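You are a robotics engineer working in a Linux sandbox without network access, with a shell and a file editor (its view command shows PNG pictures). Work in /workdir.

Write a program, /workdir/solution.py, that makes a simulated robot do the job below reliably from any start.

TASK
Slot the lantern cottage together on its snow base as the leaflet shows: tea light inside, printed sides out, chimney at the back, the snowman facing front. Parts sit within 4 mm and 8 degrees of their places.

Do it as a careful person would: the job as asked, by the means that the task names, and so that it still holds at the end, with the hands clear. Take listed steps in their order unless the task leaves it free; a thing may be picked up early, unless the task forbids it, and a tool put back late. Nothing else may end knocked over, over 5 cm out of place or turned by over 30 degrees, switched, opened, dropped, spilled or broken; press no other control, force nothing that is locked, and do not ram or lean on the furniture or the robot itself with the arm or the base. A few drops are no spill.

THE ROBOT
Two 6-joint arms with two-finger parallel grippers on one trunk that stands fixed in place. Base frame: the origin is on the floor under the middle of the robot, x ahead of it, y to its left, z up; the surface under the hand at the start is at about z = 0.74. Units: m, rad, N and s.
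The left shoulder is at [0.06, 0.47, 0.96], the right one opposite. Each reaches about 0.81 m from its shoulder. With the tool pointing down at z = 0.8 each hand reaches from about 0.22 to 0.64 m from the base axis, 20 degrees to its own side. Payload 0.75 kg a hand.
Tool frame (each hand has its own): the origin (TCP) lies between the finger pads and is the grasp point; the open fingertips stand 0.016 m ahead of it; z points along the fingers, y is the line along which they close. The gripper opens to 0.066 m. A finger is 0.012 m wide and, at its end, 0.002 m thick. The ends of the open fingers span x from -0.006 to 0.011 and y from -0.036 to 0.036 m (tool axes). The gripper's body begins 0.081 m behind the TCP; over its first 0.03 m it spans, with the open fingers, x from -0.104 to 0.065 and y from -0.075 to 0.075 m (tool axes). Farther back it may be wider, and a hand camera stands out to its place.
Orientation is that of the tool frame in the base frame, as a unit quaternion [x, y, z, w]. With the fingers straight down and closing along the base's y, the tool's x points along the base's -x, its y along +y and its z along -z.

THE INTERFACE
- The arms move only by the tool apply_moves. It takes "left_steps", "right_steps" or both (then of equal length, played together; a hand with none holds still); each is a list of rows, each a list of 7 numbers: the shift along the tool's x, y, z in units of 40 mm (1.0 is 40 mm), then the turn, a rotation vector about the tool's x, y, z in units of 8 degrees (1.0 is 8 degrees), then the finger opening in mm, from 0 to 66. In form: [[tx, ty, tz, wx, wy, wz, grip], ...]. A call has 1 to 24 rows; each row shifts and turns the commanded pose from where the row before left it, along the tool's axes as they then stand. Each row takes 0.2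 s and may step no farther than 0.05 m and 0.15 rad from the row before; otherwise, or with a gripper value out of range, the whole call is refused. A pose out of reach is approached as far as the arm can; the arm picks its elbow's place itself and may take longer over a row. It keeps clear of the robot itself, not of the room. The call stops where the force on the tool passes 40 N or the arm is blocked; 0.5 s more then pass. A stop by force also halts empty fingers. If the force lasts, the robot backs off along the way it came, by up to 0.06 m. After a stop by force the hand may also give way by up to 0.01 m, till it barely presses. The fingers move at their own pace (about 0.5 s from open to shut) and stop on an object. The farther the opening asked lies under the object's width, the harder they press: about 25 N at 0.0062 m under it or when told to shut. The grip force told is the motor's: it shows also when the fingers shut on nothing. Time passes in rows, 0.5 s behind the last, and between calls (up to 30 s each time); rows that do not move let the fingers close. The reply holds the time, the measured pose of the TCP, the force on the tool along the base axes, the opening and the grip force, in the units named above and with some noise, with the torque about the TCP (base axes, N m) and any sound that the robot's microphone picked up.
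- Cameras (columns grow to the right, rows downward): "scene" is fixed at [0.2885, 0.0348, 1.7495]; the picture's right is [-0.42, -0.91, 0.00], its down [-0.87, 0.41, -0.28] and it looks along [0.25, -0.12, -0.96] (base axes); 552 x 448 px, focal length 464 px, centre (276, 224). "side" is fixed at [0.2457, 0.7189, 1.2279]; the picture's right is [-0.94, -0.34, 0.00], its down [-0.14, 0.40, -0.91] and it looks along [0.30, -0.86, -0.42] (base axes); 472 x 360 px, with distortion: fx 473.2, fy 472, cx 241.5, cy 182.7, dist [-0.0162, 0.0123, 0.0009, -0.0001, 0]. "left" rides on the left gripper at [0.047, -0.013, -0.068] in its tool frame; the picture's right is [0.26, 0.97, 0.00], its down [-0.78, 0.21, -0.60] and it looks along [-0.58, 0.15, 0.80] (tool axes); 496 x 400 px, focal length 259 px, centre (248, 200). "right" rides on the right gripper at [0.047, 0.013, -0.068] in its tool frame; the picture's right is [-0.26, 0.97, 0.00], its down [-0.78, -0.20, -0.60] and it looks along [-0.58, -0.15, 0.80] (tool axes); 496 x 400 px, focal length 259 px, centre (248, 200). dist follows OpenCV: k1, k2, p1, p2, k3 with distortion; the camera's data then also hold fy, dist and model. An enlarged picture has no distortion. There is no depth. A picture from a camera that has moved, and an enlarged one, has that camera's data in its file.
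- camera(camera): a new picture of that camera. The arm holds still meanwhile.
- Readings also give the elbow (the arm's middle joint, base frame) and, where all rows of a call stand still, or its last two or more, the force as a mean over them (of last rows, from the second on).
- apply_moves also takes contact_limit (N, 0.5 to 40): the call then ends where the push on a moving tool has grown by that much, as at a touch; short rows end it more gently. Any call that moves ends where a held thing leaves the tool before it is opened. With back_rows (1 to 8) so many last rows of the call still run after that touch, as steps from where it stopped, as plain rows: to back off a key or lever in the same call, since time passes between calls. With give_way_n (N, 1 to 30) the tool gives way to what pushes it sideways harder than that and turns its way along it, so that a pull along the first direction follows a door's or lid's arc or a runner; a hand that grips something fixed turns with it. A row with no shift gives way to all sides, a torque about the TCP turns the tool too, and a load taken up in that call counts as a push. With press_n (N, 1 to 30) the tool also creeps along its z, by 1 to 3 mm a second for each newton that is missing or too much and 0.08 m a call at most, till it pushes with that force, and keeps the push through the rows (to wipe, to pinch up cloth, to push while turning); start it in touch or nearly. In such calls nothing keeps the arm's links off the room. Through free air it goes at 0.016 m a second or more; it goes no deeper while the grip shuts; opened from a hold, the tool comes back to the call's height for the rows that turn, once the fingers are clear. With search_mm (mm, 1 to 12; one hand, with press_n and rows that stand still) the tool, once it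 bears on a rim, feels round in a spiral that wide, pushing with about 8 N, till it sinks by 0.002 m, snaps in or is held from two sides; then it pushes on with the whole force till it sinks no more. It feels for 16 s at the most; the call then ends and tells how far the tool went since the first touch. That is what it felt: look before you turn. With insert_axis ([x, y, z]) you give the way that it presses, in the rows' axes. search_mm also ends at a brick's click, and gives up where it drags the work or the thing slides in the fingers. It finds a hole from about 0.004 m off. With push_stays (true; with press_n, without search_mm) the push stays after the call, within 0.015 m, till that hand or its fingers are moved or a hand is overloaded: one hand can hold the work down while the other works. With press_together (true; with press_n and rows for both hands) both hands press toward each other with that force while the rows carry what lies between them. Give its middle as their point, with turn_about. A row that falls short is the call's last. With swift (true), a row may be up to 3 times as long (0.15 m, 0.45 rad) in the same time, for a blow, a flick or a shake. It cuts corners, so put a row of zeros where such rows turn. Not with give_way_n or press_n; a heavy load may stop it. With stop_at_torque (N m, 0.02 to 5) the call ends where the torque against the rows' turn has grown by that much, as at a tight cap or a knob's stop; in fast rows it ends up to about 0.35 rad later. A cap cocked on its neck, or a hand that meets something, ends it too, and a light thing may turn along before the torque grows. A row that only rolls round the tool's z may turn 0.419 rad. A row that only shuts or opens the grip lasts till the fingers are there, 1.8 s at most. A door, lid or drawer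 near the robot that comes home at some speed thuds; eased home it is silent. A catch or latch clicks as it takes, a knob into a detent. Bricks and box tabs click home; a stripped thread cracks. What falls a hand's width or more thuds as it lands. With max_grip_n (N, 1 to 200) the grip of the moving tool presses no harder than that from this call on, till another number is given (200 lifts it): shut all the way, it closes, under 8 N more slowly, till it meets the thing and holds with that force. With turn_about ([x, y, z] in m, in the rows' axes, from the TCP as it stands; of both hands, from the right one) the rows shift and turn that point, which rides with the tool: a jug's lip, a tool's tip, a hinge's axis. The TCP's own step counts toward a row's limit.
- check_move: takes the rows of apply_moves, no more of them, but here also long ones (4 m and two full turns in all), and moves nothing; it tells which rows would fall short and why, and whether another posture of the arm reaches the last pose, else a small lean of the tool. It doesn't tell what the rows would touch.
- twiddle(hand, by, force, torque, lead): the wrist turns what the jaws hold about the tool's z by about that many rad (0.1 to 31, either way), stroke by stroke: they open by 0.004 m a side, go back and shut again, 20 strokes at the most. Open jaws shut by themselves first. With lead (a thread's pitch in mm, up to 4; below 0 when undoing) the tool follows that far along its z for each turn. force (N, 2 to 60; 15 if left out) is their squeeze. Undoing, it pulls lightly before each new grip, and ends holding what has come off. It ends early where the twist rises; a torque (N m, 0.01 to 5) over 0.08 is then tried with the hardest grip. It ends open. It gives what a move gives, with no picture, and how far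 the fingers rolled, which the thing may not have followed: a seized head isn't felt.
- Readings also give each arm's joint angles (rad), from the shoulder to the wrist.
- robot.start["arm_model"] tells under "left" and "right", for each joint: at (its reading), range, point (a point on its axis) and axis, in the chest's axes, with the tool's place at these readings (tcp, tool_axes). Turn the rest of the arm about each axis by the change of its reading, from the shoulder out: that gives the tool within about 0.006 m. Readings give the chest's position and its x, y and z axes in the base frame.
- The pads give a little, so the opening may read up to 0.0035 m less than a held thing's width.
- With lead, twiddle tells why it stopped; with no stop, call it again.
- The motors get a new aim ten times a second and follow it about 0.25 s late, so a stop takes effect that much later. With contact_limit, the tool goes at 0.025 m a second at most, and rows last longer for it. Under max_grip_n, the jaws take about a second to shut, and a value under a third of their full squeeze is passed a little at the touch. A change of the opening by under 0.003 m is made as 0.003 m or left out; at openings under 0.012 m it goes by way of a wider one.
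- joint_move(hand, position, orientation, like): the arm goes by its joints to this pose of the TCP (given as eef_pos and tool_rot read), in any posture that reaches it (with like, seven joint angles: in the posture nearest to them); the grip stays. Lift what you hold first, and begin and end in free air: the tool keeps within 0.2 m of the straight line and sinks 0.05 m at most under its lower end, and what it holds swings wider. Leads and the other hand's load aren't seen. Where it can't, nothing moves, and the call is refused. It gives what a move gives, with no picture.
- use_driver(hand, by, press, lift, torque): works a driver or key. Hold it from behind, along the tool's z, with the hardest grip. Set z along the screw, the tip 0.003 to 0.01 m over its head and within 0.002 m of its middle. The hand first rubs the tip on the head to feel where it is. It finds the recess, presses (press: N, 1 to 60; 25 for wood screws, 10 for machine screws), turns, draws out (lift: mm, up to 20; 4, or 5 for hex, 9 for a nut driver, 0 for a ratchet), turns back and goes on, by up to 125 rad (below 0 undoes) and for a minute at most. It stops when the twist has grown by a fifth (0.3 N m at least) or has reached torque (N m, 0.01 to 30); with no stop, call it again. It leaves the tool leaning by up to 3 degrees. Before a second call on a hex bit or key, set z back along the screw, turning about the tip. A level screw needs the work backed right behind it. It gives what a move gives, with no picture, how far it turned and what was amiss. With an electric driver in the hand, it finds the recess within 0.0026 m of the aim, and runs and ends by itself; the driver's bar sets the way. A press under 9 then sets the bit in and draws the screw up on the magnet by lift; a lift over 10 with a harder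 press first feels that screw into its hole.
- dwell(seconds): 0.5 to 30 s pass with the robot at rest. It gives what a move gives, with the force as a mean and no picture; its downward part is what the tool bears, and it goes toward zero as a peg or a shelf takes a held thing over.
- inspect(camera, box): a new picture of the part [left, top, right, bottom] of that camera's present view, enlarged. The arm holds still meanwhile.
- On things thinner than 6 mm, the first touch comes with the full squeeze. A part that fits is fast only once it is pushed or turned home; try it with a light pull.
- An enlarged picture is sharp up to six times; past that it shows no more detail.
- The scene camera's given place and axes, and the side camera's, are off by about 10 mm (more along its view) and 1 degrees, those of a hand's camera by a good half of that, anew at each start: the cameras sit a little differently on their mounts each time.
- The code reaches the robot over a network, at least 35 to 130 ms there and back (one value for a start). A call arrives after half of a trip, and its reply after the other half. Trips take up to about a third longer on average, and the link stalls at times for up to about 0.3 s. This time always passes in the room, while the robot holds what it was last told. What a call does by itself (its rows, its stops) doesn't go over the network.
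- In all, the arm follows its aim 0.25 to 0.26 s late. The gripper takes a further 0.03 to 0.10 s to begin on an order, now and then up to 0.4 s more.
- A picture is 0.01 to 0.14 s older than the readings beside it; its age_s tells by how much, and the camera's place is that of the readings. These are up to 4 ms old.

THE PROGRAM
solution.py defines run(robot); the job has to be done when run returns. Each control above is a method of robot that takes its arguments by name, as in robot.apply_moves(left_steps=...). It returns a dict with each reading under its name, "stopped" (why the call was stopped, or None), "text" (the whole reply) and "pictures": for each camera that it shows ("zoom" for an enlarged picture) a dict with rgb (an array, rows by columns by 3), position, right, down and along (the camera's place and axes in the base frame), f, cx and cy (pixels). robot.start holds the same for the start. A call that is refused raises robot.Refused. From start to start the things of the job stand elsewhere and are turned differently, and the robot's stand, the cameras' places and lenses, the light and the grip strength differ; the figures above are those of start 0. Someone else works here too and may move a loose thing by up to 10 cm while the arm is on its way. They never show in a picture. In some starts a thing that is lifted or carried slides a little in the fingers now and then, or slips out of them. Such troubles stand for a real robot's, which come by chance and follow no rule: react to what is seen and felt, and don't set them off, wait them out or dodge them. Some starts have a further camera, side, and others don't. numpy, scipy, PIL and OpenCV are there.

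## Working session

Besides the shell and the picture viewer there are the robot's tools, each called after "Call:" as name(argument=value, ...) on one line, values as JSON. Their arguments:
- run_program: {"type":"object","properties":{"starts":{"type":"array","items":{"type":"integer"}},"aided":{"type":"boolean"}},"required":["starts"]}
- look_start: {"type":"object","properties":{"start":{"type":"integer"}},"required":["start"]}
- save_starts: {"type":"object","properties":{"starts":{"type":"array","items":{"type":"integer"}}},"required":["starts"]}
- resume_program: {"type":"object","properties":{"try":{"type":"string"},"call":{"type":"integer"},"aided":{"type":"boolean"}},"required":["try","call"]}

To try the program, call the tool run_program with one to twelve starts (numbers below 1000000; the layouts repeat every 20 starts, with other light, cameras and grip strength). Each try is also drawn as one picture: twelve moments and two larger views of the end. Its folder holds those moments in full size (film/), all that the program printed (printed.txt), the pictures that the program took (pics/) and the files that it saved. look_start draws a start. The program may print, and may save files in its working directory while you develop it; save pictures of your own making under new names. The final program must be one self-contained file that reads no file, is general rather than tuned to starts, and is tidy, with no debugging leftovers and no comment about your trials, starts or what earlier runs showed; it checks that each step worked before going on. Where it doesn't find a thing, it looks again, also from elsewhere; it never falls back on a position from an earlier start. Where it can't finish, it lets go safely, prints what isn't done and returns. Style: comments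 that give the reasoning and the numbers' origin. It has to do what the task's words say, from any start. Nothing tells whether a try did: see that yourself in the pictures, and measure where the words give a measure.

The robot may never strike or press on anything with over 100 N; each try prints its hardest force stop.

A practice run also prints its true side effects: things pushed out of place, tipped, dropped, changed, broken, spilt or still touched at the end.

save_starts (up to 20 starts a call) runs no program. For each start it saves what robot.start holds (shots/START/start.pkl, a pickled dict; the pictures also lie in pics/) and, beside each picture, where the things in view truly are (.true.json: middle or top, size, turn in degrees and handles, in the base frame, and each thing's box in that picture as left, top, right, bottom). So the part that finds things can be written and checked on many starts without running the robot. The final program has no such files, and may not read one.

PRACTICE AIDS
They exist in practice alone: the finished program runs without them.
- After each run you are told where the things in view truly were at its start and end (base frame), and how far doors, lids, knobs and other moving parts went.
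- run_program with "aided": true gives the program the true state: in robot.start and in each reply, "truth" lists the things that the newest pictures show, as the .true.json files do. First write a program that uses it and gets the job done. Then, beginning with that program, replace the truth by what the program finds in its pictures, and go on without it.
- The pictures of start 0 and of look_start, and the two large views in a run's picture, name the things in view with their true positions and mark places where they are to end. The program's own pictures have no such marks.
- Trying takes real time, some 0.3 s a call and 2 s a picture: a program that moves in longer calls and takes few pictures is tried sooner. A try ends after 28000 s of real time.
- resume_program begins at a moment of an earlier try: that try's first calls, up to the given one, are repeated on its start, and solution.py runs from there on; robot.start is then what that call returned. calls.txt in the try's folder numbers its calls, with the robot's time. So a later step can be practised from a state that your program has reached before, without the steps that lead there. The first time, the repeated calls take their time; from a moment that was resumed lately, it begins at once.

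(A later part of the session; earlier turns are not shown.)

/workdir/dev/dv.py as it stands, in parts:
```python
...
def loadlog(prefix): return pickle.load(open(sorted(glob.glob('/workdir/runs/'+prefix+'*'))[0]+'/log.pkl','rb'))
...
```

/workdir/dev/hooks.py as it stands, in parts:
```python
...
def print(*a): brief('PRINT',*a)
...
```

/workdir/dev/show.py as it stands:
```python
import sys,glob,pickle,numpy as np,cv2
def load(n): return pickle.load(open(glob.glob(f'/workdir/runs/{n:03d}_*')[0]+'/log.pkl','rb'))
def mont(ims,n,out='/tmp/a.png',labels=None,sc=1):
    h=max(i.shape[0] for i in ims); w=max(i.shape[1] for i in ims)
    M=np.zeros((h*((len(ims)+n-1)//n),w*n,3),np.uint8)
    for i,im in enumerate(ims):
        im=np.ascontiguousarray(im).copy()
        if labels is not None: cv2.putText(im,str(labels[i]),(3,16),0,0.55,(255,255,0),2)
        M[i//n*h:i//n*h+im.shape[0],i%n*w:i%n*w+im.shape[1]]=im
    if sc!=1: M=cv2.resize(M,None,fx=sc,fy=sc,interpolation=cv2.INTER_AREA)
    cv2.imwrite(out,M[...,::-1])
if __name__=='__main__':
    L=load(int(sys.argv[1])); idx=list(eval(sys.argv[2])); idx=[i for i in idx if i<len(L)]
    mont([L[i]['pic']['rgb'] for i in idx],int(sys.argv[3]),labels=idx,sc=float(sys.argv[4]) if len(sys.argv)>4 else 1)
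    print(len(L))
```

Call:
run_program(starts=[3017,3020], aided=true)

```text
start 3017: the program ran to its end; ended at 828 s after 448 calls; force stops 0; side effects: none; picture: runs/075_start3017/film.png
truly, at the start (base frame, m): back gable middle [0.65, 0.245, 0.807], turned -90.0 degrees; door gable middle [0.65, 0.14, 0.807], turned -90.0 degrees; side wall middle [0.57, 0.245, 0.788], turned -90.0 degrees; side wall middle [0.57, 0.15, 0.788], turned -90.0 degrees; tall fir foot middle [0.65, -0.225, 0.786], turned -90.0 degrees; tall fir top middle [0.65, -0.32, 0.801], turned -90.0 degrees; short fir foot middle [0.57, -0.225, 0.78], turned -90.0 degrees; short fir top middle [0.57, -0.32, 0.791], turned -90.0 degrees; picket fence middle [0.48, -0.23, 0.774], turned -90.0 degrees; snowman middle [0.48, -0.32, 0.783], turned -90.0 degrees; battery tea light middle [0.465, 0.125, 0.767], turned 90.0 degrees; snowy roof middle [0.417, 0.224, 0.775], turned -4.0 degrees; chimney middle [0.445, -0.11, 0.768], turned -90.0 degrees; folded red t-shirt middle [0.545, 0.656, 0.771], turned -89.0 degrees; folded red t-shirt middle [0.555, 0.66, 0.75], turned -91.0 degrees; blue project board middle [0.55, -0.04, 0.751], turned -90.0 degrees
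truly, at the end (base frame, m): back gable middle [0.51, -0.233, 0.809], turned 89.0 degrees; door gable middle [0.448, -0.232, 0.809], turned -91.0 degrees; side wall middle [0.48, -0.192, 0.79], turned 179.0 degrees; side wall middle [0.478, -0.273, 0.79], turned -1.0 degrees; tall fir foot middle [0.481, -0.144, 0.788], turned -91.0 degrees; tall fir top middle [0.481, -0.144, 0.812], turned -2.0 degrees; short fir foot middle [0.467, -0.32, 0.782], turned -91.0 degrees; short fir top middle [0.467, -0.32, 0.802], turned -1.0 degrees; picket fence middle [0.4, -0.17, 0.776], turned -91.0 degrees; snowman middle [0.403, -0.285, 0.785], turned -91.0 degrees; battery tea light middle [0.479, -0.233, 0.781], turned 41.0 degrees; snowy roof middle [0.478, -0.232, 0.849], turned -91.0 degrees; chimney middle [0.502, -0.233, 0.885], turned -1.0 degrees; blue project board middle [0.433, -0.231, 0.751], turned -91.0 degrees; snow base middle [0.454, -0.232, 0.759], turned -91.0 degrees; folded red t-shirt middle [0.545, 0.656, 0.771], turned -89.0 degrees
ide TROUBLE the left hand didn't get there; c245 PRINT the left hand didn't get there; c248 PRINT the left hand didn't get there; c419 travel TROUBLE the left hand didn't get there; c422 PRINT the left hand didn't get there; c425 PRINT the left hand didn't get there; c428 travel TROUBLE the left hand didn't get there; c431 PRINT the left hand didn't get there; c434 PRINT the left hand didn't get there; c437 travel TROUBLE the left hand didn't get there; c440 PRINT the left hand didn't get there; c443 PRINT Giving up: the left hand didn't get there; c446 travel TROUBLE the left hand didn't get there; c446 PRINT While winding up: the left hand didn't get there; c448 PRINT The cottage is built.
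{'apply_moves': 1019, 'camera': 105, 'inspect': 28} placed 13 real 1352 cpu 200 sim 828 calls 448 pics 122

start 3020: the program ran to its end; ended at 698 s after 372 calls; force stops 0; side effects: none; picture: runs/075_start3020/film.png
truly, at the start (base frame, m): back gable middle [0.65, 0.245, 0.807], turned -90.0 degrees; door gable middle [0.65, 0.14, 0.807], turned -90.0 degrees; side wall middle [0.57, 0.245, 0.788], turned -90.0 degrees; side wall middle [0.57, 0.15, 0.788], turned -90.0 degrees; tall fir foot middle [0.65, -0.225, 0.786], turned -90.0 degrees; tall fir top middle [0.65, -0.32, 0.801], turned -90.0 degrees; short fir foot middle [0.57, -0.225, 0.78], turned -90.0 degrees; short fir top middle [0.57, -0.32, 0.791], turned -90.0 degrees; picket fence middle [0.48, -0.23, 0.774], turned -90.0 degrees; snowman middle [0.48, -0.32, 0.783], turned -90.0 degrees; battery tea light middle [0.45, 0.127, 0.767], turned 114.0 degrees; snowy roof middle [0.441, 0.217, 0.775], turned 172.0 degrees; chimney middle [0.445, -0.11, 0.768], turned -90.0 degrees; folded red t-shirt middle [0.545, 0.656, 0.771], turned -89.0 degrees; blue project board middle [0.55, -0.04, 0.751], turned -90.0 degrees; folded red t-shirt middle [0.555, 0.66, 0.75], turned -91.0 degrees
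truly, at the end (base frame, m): back gable middle [0.613, -0.039, 0.809], turned 91.0 degrees; door gable middle [0.547, -0.039, 0.809], turned -89.0 degrees; side wall middle [0.58, 0.001, 0.79], turned -179.0 degrees; side wall middle [0.582, -0.079, 0.79], turned 1.0 degrees; tall fir foot middle [0.644, -0.225, 0.789], turned -90.0 degrees; tall fir top middle [0.644, -0.318, 0.801], turned -89.0 degrees; short fir foot middle [0.56, -0.224, 0.78], turned -89.0 degrees; short fir top middle [0.561, -0.319, 0.791], turned -89.0 degrees; picket fence middle [0.47, -0.231, 0.774], turned -89.0 degrees; snowman middle [0.471, -0.321, 0.783], turned -89.0 degrees; battery tea light middle [0.582, -0.039, 0.781], turned 66.0 degrees; snowy roof middle [0.575, -0.039, 0.849], turned -89.0 degrees; chimney middle [0.598, -0.039, 0.885], turned 1.0 degrees; folded red t-shirt middle [0.545, 0.656, 0.771], turned -89.0 degrees; folded red t-shirt middle [0.555, 0.66, 0.75], turned -91.0 degrees
PRINT the right hand didn't get there; c317 PRINT the board isn't seen where it should be; c318 STOPPED stopped in row 1 (right hand): the held thing left the tool; the commanded pose is now the measured one; c318 SOUND ['heard: thud']; c318 travel TROUBLE the move was stopped: stopped in row 1 (right hand): the held thing left the tool; the commanded pose is now the measured one; c318 PRINT tall fir foot: the move was stopped: stopped in row 1 (right hand): the held thing left the tool; the commanded pose is now the measured one; c355 PRINT Giving up: the tall fir foot is nowhere to be seen; c372 PRINT Not in place: tall fir foot, short fir foot, tall fir top, short fir top, snowman, fence.
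{'apply_moves': 864, 'camera': 147, 'inspect': 18} placed 7 real 1220 cpu 191 sim 698 calls 372 pics 125
```

```bash
cd /workdir; for r in 3017 3020; do echo == $r; grep " miss " runs/075_start$r/trace.txt | awk '$4>11' | cut -c1-230; done; echo; awk '/^grasp.*tall fir foot/{f=1} f' runs/075_start3020/trace.txt | head -60 | cut -c1-200
```

```text
== 3017
  miss c134 l 14.0 [ 5.   0.7 13.1] dq [-0.3 -1.4 -0.7  0.4  0.4  0.4] sag [-0.1 -1.2 -0.9  1.3  0.2  0. ] lag [ 0.1 -0.6  0.1  1.  -0.4 -0.2] way [-1. -1.  1.  1. -1.  1.] q [  4.  17. 104.   0.  57.  93.]
  miss c242 l 18.6 [ -4.    2.3 -18. ] dq [ 0.   1.   1.4  0.2 -1.  -0.7] sag [ 0.2  0.3 -0.7  1.6 -0.1 -1. ] lag [-0.  -1.5 -2.3  1.4  1.  -0.3] way [-1. -1. -1. -0.  1. -0.] q [ 47.  57.  41.  -0.  84. -46.]
  miss c245 l 18.3 [ -4.9   0.9 -17.6] dq [ 0.3  0.8  1.8  0.1 -1.1 -0.4] sag [ 0.2  0.3 -0.7  1.6 -0.1 -1. ] lag [-0.1 -1.3 -2.7  1.6  1.1 -0.4] way [ 0. -1. -1.  0.  1.  1.] q [ 47.  56.  38.   0.  90. -47.]
  miss c419 l 18.2 [ -1.7   6.2 -17. ] dq [-0.1  1.3  0.7 -0.5 -0.  -0.2] sag [-0.1  0.5 -0.2  1.1 -0.1 -0.6] lag [ 0.2 -0.  -1.1  1.5  0.1 -0.5] way [ 1.  1. -1. -1.  1. -1.] q [ 47.  57.  41.  -1.  84. -45.]
  miss c422 l 23.7 [ -3.5   5.7 -22.8] dq [-0.1  1.4  1.7 -0.2 -0.7 -0.4] sag [-0.1  0.5 -0.2  1.1 -0.1 -0.6] lag [-0.  -1.6 -2.1  1.3  0.7 -0.3] way [ 0. -1. -1. -0.  1. -1.] q [ 46.  58.  37.  -2.  90. -46.]
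  miss c428 l 19.1 [ -3.8   5.6 -17.8] dq [-0.   1.   1.5 -0.3 -0.5  0. ] sag [-0.1  0.5 -0.2  1.1 -0.1 -0.6] lag [ 0.1 -1.2 -1.4  1.5  0.2 -0.4] way [ 1. -1.  1.  1. -1.  1.] q [ 47.  57.  42.  -1.  83. -45.]
  miss c431 l 23.7 [ -2.6   5.3 -22.9] dq [-0.1  1.6  1.4 -0.2 -0.8 -0.6] sag [-0.1  0.5 -0.2  1.1 -0.1 -0.6] lag [ 0.  -1.8 -1.8  1.3  0.8 -0.2] way [ 0. -1. -1.  0.  1. -1.] q [ 47.  56.  40.  -1.  88. -46.]
  miss c437 l 21.0 [ -2.4   6.  -19.9] dq [-0.1  1.8  0.4 -0.3  0.1 -0.2] sag [-0.1  0.5 -0.2  1.1 -0.1 -0.6] lag [ 0.2 -0.5 -0.3  1.5 -0.4 -0.1] way [ 1.  1.  1.  1. -1.  1.] q [ 47.  58.  41.  -1.  84. -45.]
  miss c440 l 23.1 [ -3.3   5.7 -22.1] dq [-0.1  1.6  1.3 -0.1 -0.5 -0.5] sag [-0.1  0.5 -0.2  1.1 -0.1 -0.6] lag [ 0.  -1.8 -1.7  1.2  0.5 -0.3] way [ 0. -1. -1.  0.  1. -1.] q [ 46.  57.  39.  -1.  89. -46.]
  miss c446 l 20.2 [ -2.4   6.  -19.1] dq [-0.1  0.8  2.1 -0.4 -1.3 -0. ] sag [-0.1  0.5 -0.2  1.1 -0.1 -0.6] lag [ 0.2 -1.  -2.   1.7  1.  -0.3] way [ 1. -1.  1.  1. -1.  1.] q [ 47.  57.  42.  -1.  82. -45.]
== 3020
  miss c156 l 12.0 [ 4.4 -1.  11.1] dq [ 0.  -1.3 -0.5  0.1  0.2  0.4] sag [ 0.  -1.5 -0.2  1.1 -0.3 -0.1] lag [-0.2 -1.   0.5  0.9 -0.6 -0.3] way [-1. -1.  1. -1. -1.  1.] q [  5.  17. 104.  -4.  57.  97.]
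  miss c267 l 14.5 [ -1.3   2.4 -14.3] dq [-0.   1.7 -0.6 -0.1  0.4 -0.7] sag [ 0.3 -0.3  0.3  0.8 -0.7 -0.1] lag [ 0.2 -2.8  0.7  0.9 -1.   0.3] way [-1. -1. -1.  0.  1. -1.] q [ 50.  59.  36.  -4.  87. -39.]
  miss c280 r 25.8 [ -7.9   1.  -24.6] dq [ 0.1  2.4  1.   0.2 -0.6 -0.1] sag [-0.1 -0.7  0.4 -0.5 -0.6 -0.1] lag [-0.2 -3.8 -0.8 -0.7  0.2 -0.1] way [-0. -1. -1.  0.  1. -1.] q [  6.  35.  80.  -1.  72. -88.]
  miss c282 r 38.1 [ -9.2  -0.9 -36.9] dq [-0.1  3.9  1.1  0.3 -0.7  0.5] sag [-0.1 -0.7  0.4 -0.5 -0.6 -0.1] lag [ 0.  -5.3 -0.9 -0.8  0.3 -0.6] way [-0. -1. -1.  0.  1. -0.] q [  6.  35.  78.  -1.  78. -87.]
  miss c290 r 32.1 [ -5.2   2.3 -31.6] dq [ 0.2  3.6  0.6  0.4 -0.6  0.6] sag [-0.1 -0.7  0.4 -0.5 -0.6 -0.1] lag [-0.3 -5.  -0.4 -0.9  0.2 -0.5] way [-0. -1. -1. -0.  1.  1.] q [  6.  35.  75.  -1.  85. -86.]
  miss c298 r 18.6 [ -5.8   3.5 -17.3] dq [ 0.4  1.6  0.8  0.2 -0.5 -0.4] sag [ 0.1 -1.1  0.2 -0.5 -0.3 -0.1] lag [-0.3 -3.5 -0.8 -0.7  0.3  0.1] way [-0. -1. -1.  0.  1. -1.] q [  6.  34.  80.  -1.  74. -87.]
  miss c308 r 33.0 [ -6.1   1.7 -32.3] dq [ 0.2  3.5  0.8  0.2 -0.5  0.1] sag [ 0.1 -1.1  0.2 -0.5 -0.3 -0.1] lag [-0.2 -5.4 -0.8 -0.6  0.3 -0.2] way [-0. -1. -1. -0.  1.  0.] q [  6.  33.  76.  -1.  81. -87.]
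  miss c315 r 27.3 [ -3.4   3.9 -26.9] dq [ 0.4  3.   0.5  0.2 -0.5 -0.7] sag [ 0.1 -1.1  0.2 -0.5 -0.3 -0.1] lag [-0.4 -4.8 -0.5 -0.7  0.3  0.8] way [-0. -1. -1. -0.  1.  1.] q [  6.  33.  72.  -1.  88. -88.]
  miss c318 r 99.5 [-11.8   1.9  98.8] dq [  0.2  -5.2 -10.5   0.5  20.8  -0.7] sag [ 0.1 -1.1  0.2 -0.5 -0.3 -0.1] lag [-0. -0.  0.  0. -0.  0.] way [ 1.  1.  1. -1. -1.  1.] q [  6.  30.  71.  -1.  89. -88.]

grasp c269 t505 tall fir foot lean 0
  miss c270 r 2.6 [-0.3  0.1 -2.6] dq [ 0.2  0.4 -0.1 -0.4  0.1  0.6] sag [ 0.1 -0.4 -0.  -1.  -0.1  0.7] lag [ 0.1 -0.  -0.1 -0.8 -0.1  0.3] way [ 1.  1. -1. -1.  1.  1.] q [  6.  34.  80.  -2.  71. 
  travel c270 r to [  80. -185.  109.] err [-0.4  0.1 -2.8 -0.4  0.4 -0.3] t512
  #72 c271 r z1.0 ok 0.95/204 dh [-1.7 -0.1  1.1 -0.  -0.1 -0.2] | tall fir foot 0.97/36 [ 0.2 -0.1  0.  -0.   0.2  0.1]
  miss c272 r 1.2 [0.8 0.2 0.9] dq [ 0.1  0.1 -0.4 -0.3  0.4  0.4] sag [ 0.  -0.6  0.1 -0.8 -0.2  0.3] lag [-0.3  0.   0.7 -0.4 -0.7 -0.3] way [-1.  1.  1.  1. -1. -1.] q [  6.  38.  82.  -2.  65. -87
  set_grip c273 r 0 -> 2.3 ff 28.8
  twist 0.24
  draw c274 [-7.7 -1.1 11.6  0.   2.4 -0.4] [  1.1   0.  -17.3] ff 28.6
*** DRAW tall fir foot False
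  sink c276 9.0 -> [  80.  -185.4   70.7] F [-7.6 -1.1 -7.2]
  draw c277 [-7.2 -1.  11.6 -0.1  2.2 -0.2] [  2.    1.  -17.4] ff 28.9
*** DRAW tall fir foot False
  sink c279 9.0 -> [  80.3 -185.3   71.2] F [-3.8  0.3 -6.5]
  miss c280 r 25.8 [ -7.9   1.  -24.6] dq [ 0.1  2.4  1.   0.2 -0.6 -0.1] sag [-0.1 -0.7  0.4 -0.5 -0.6 -0.1] lag [-0.2 -3.8 -0.8 -0.7  0.2 -0.1] way [-0. -1. -1.  0.  1. -1.] q [  6.  35.  80.  -1.  
*** PRINT tall fir foot: the right hand didn't get there
recover c280 t528 tall fir foot lost=False
  miss c282 r 38.1 [ -9.2  -0.9 -36.9] dq [-0.1  3.9  1.1  0.3 -0.7  0.5] sag [-0.1 -0.7  0.4 -0.5 -0.6 -0.1] lag [ 0.  -5.3 -0.9 -0.8  0.3 -0.6] way [-0. -1. -1.  0.  1. -0.] q [  6.  35.  78.  -1.  
*** PRINT the right hand didn't get there
  set_grip c283 l 32.0 -> 31.9 ff 0.1
  miss c285 l 5.1 [-0.1 -1.9  4.7] dq [ 0.1 -0.1 -0.7 -0.   0.3 -0.5] sag [ 0.3 -2.   0.6  0.8 -1.   0.3] lag [ 0.2 -1.2  1.1  0.8 -1.1  0.6] way [-0.  1. -1. -0.  1. -1.] q [ 50.  59.  23.  -4.  98. 
  #73 c286 r z1.0 FAIL 0.01/2 dh [0. 0. 0. 0. 0. 0.]
*** regfail 73
  #74 c287 r z1.0 FAIL 0.00/0 dh [0. 0. 0. 0. 0. 0.]
*** regfail 74
  #75 c288 r z1.0 FAIL 0.00/0 dh [0. 0. 0. 0. 0. 0.]
*** regfail 75
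*** recover TROUBLE the board isn't seen where it should be
  miss c290 r 32.1 [ -5.2   2.3 -31.6] dq [ 0.2  3.6  0.6  0.4 -0.6  0.6] sag [-0.1 -0.7  0.4 -0.5 -0.6 -0.1] lag [-0.3 -5.  -0.4 -0.9  0.2 -0.5] way [-0. -1. -1. -0.  1.  1.] q [  6.  35.  75.  -1.  
*** PRINT the right hand didn't get there
  set_grip c291 l 32.0 -> 31.9 ff 0.0
*** PRINT the board isn't seen where it should be
seat c292 t544 tall fir foot [  80. -185.   13.]
  miss c293 r 7.5 [-1.8 -1.8 -7.1] dq [-0.2  0.7  0.3 -0.1 -0.4  0. ] sag [-0.1 -0.7  0.4 -0.5 -0.6 -0.1] lag [ 0.2 -0.6  0.4 -0.6 -0.3  0.1] way [ 1.  1.  1. -1. -1.  1.] q [  6.  36.  82.  -2.  67. 
  travel c293 r to [  80.  -185.3   86.8] err [-1.8 -1.8 -7.3 -0.1  0.6 -0.2] t546
  #76 c294 r z1.0 FAIL 0.02/3 dh [0. 0. 0. 0. 0. 0.]
*** regfail 76
  #77 c295 r z1.0 FAIL 0.02/3 dh [0. 0. 0. 0. 0. 0.]
*** regfail 77
  #78 c296 r z1.0 FAIL 0.02/3 dh [0. 0. 0. 0. 0. 0.]
*** regfail 78
*** seat TROUBLE the board isn't seen where it should be
*** PRINT tall fir foot: the board isn't seen where it should be
recover c296 t546 tall fir foot lost=False
  miss c298 r 18.6 [ -5.8   3.5 -17.3] dq [ 0.4  1.6  0.8  0.2 -0.5 -0.4] sag [ 0.1 -1.1  0.2 -0.5 -0.3 -0.1] lag [-0.3 -3.5 -0.8 -0.7  0.3  0.1] way [-0. -1. -1.  0.  1. -1.] q [  6.  34.  80.  -1.  
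*** PRINT the right hand didn't get there
  set_grip c299 l 32.0 -> 31.9 ff 0.1
  #79 c301 r z1.0 FAIL 0.00/0 dh [0. 0. 0. 0. 0. 0.]
*** regfail 79
  #80 c302 r z1.0 FAIL 0.00/0 dh [0. 0. 0. 0. 0. 0.]
*** regfail 80
  #81 c303 r z1.0 FAIL 0.00/0 dh [0. 0. 0. 0. 0. 0.]
*** regfail 81
*** recover TROUBLE the board isn't seen where it should be
*** PRINT the board isn't seen where it should be
  #82 c304 r z1.0 FAIL 0.06/12 dh [0. 0. 0. 0. 0. 0.]
*** regfail 82
  #83 c305 r z1.0 FAIL 0.06/12 dh [0. 0. 0. 0. 0. 0.]
*** regfail 83
  #84 c306 r z1.0 FAIL 0.04/8 dh [0. 0. 0. 0. 0. 0.]
*** regfail 84
```

```bash
cd /workdir; grep -n "^TAB\|^RACK\|^FINGERTIP\|RACK_DEPTH =" dev/p3*.py; cat > /tmp/v.py <<'EOF'
exec(open('/workdir/dev/dv.py').read())
L=loadlog('075_start3020'); ims=[]
for i in (71,72,73,76,79,82,85,86,87,88):
    e=L[i]; print(i,e['call'],[(t['name'][:10],np.array(t['centre'])*1000,t['yaw'],t.get('tilt')) for t in e['truth'] if t['name'] in('tall fir foot','blue project board','tall fir top')])
e=L[72]; st=e['after']; print(st['parts']['tall fir foot'][0]); print(st['arms']['right']['hand'])
ims=[L[i]['pic']['rgb'] for i in (72,73,76,86)]
cv2.imwrite('/tmp/a.png',np.vstack([np.hstack(ims[:2]),np.hstack(ims[2:])])[...,::-1])
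EOF
python3 /tmp/v.py;  awk '/^grasp.*tall fir foot/{f=1} f' runs/075_start3020/trace.txt | grep -v "miss\|regfail" | sed -n '44,75p' | cut -c1-150; grep -h twist runs/075*/trace.txt | tr -d '\n'
```

```text
14:TABLE_Z, RACK_TOP, RACK_DEPTH, BASE_TOP = -10.0, 13.0, 10.0, 14.5
16:TAB, SLOT_WIDTH, SLOT_PLAY = 9.0, 3.6, 0.7  # a tab's height; a slot's width and its extra length
21:RACKS = {"door gable": (80, 180, 56), "back gable": (80, 285, 44), "right wall": (0, 190, 36),
143:FINGERTIP = 16.0
71 269 [('tall fir f', array([ 532., -428.,  786.]), -89.0, 0), ('tall fir t', array([ 533., -523.,  801.]), -89.0, 0), ('blue proje', array([ 430., -244.,  751.]), -89.0, 0)]
72 271 [('tall fir f', array([ 532., -428.,  786.]), -89.0, 0), ('tall fir t', array([ 533., -523.,  801.]), -89.0, 0), ('blue proje', array([ 430., -244.,  751.]), -89.0, 0)]
73 286 [('tall fir f', array([ 517., -429.,  830.]), -91.0, 8), ('tall fir t', array([ 506., -523.,  846.]), -91.0, 14), ('blue proje', array([ 421., -244.,  774.]), -91.0, 9)]
76 294 [('tall fir f', array([ 531., -429.,  799.]), -90.0, 3), ('tall fir t', array([ 523., -523.,  813.]), -90.0, 8), ('blue proje', array([ 428., -244.,  757.]), -90.0, 4)]
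79 301 [('tall fir f', array([ 528., -426.,  831.]), -89.0, 12), ('tall fir t', array([ 519., -520.,  844.]), -89.0, 18), ('blue proje', array([ 430., -242.,  771.]), -89.0, 13)]
82 304 [('tall fir f', array([ 529., -425.,  834.]), -89.0, 12), ('tall fir t', array([ 521., -519.,  847.]), -88.0, 18), ('blue proje', array([ 431., -242.,  773.]), -88.0, 14)]
85 311 [('tall fir f', array([ 524., -424.,  851.]), -89.0, 12), ('tall fir t', array([ 514., -517.,  866.]), -89.0, 18), ('blue proje', array([ 427., -242.,  783.]), -89.0, 14)]
86 312 [('tall fir f', array([ 524., -424.,  852.]), -89.0, 11), ('tall fir t', array([ 514., -517.,  867.]), -89.0, 18), ('blue proje', array([ 427., -242.,  784.]), -89.0, 14)]
87 313 [('tall fir f', array([ 524., -424.,  853.]), -89.0, 11), ('tall fir t', array([ 515., -517.,  868.]), -89.0, 18), ('blue proje', array([ 428., -242.,  784.]), -89.0, 14)]
88 322 [('tall fir f', array([ 551., -425.,  789.]), -86.0, 4), ('tall fir t', array([ 548., -519.,  801.]), -87.0, 4), ('blue proje', array([ 436., -245.,  751.]), -87.0, 0)]
[[   1.     -0.      0.     80.16]
 [   0.      1.      0.   -185.08]
 [  -0.     -0.      1.     13.01]
 [   0.      0.      0.      1.  ]]
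[[  -0.     -1.     -0.01   79.72]
 [  -1.      0.     -0.01 -183.13]
 [   0.01    0.01   -1.    105.09]
 [   0.      0.      0.      1.  ]]
  set_grip c309 l 32.0 -> 31.9 ff 0.1
  #85 c311 r z1.0 FAIL 0.01/2 dh [0. 0. 0. 0. 0. 0.]
  #86 c312 r z1.0 FAIL 0.00/0 dh [0. 0. 0. 0. 0. 0.]
  #87 c313 r z1.0 FAIL 0.01/2 dh [0. 0. 0. 0. 0. 0.]
*** recover TROUBLE the board isn't seen where it should be
*** PRINT the right hand didn't get there
  set_grip c316 l 32.0 -> 31.9 ff 0.0
*** PRINT the board isn't seen where it should be
seat c317 t586 tall fir foot [  80. -185.   13.]
*** STOPPED stopped in row 1 (right hand): the held thing left the tool; the commanded pose is now the measured one
*** SOUND ['heard: thud']
*** travel TROUBLE the move was stopped: stopped in row 1 (right hand): the held thing left the tool; the commanded pose is now the measured one
*** PRINT tall fir foot: the move was stopped: stopped in row 1 (right hand): the held thing left the tool; the commanded pose is now the measured one
recover c318 t587 tall fir foot lost=False
  set_grip c319 l 32.0 -> 31.9 ff 0.1
  #88 c322 r z1.0 ok 0.84/250 dh [ 2.4 13.3  1.  -0.  -0.1  2.8] | tall fir foot 0.00/0 (of 30) [ 0. -0.  0.  0.  0.  0.]
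  set_grip c323 r 66 -> 66.1 ff 0.1
find c323 t593 tall fir foot
  travel c324 r to [  13.7 -186.4  285. ] err [-1.1 -1.9  6.1 -0.3 -1.1 -0.1] t598
  #89 c325 r z1.0 ok 0.70/218 dh [ 0.1 -0.2  0.1  0.1  0.2 -0.1]
  #90 c325 search tall fir foot False [  52.9 -186.4  156.8] [0.08, 0.0, 1.0] -2
  travel c326 r to [ -39.7 -239.9  216.3] err [ 0.2  1.7  4.5 -0.1 -0.5  0.2] t602
  #91 c327 r z1.0 ok 0.79/265 dh [-0.1 -1.1  0.2  0.1  0.   0.2]
  #92 c327 search tall fir foot False [  52.9 -186.4  156.8] [0.08, 0.0, 1.0] -2
  travel c328 r to [ -54.  -186.4  216.3] err [-1.  -2.1  1.6  0.  -0.7 -0.2] t606
  #93 c329 r z1.0 ok 0.79/269 dh [ 0.3 -0.1 -0.2 -0.2  0.1 -0.1]
  #94 c329 search tall fir foot False [  52.9 -186.4  156.8] [0.08, 0.0, 1.0] -2
  travel c330 r to [  48. -300.  250.] err [-0.7  2.7 -4.1  0.1  0.6  0.3] t611
  #95 c331 r z1.0 ok 0.78/168 dh [-0.9  0.3  0.2  0.1 -0.   0.1]
  #96 c331 search tall fir foot False [  52.9 -186.4  156.8] [0.08, 0.0, 1.0] -2
  travel c332 r to [ -56.4 -279.   250. ] err [ 2.4 -1.4  2.9  0.  -0.4  0.1] t615
  #97 c333 r z1.0 ok 0.81/235 dh [-0.1 -0.   0.2  0.1  0.  -0.1]
  twist -0.09  twist -0.00  twist -0.17  twist 0.03  twist -0.06  twist -0.11  twist -0.29  twist 0.00  twist 0.10  twist -0.10  twist 0.11  twist -0.27  twist 0.40  twist -0.03  twist -0.01  twist 0.18  twist -0.05  twist 0.07  twist -0.23  twist 0.05  twist -0.09  twist -0.00  twist -0.00  twist -0.28  twist -0.35  twist 0.03  twist 0.24
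```

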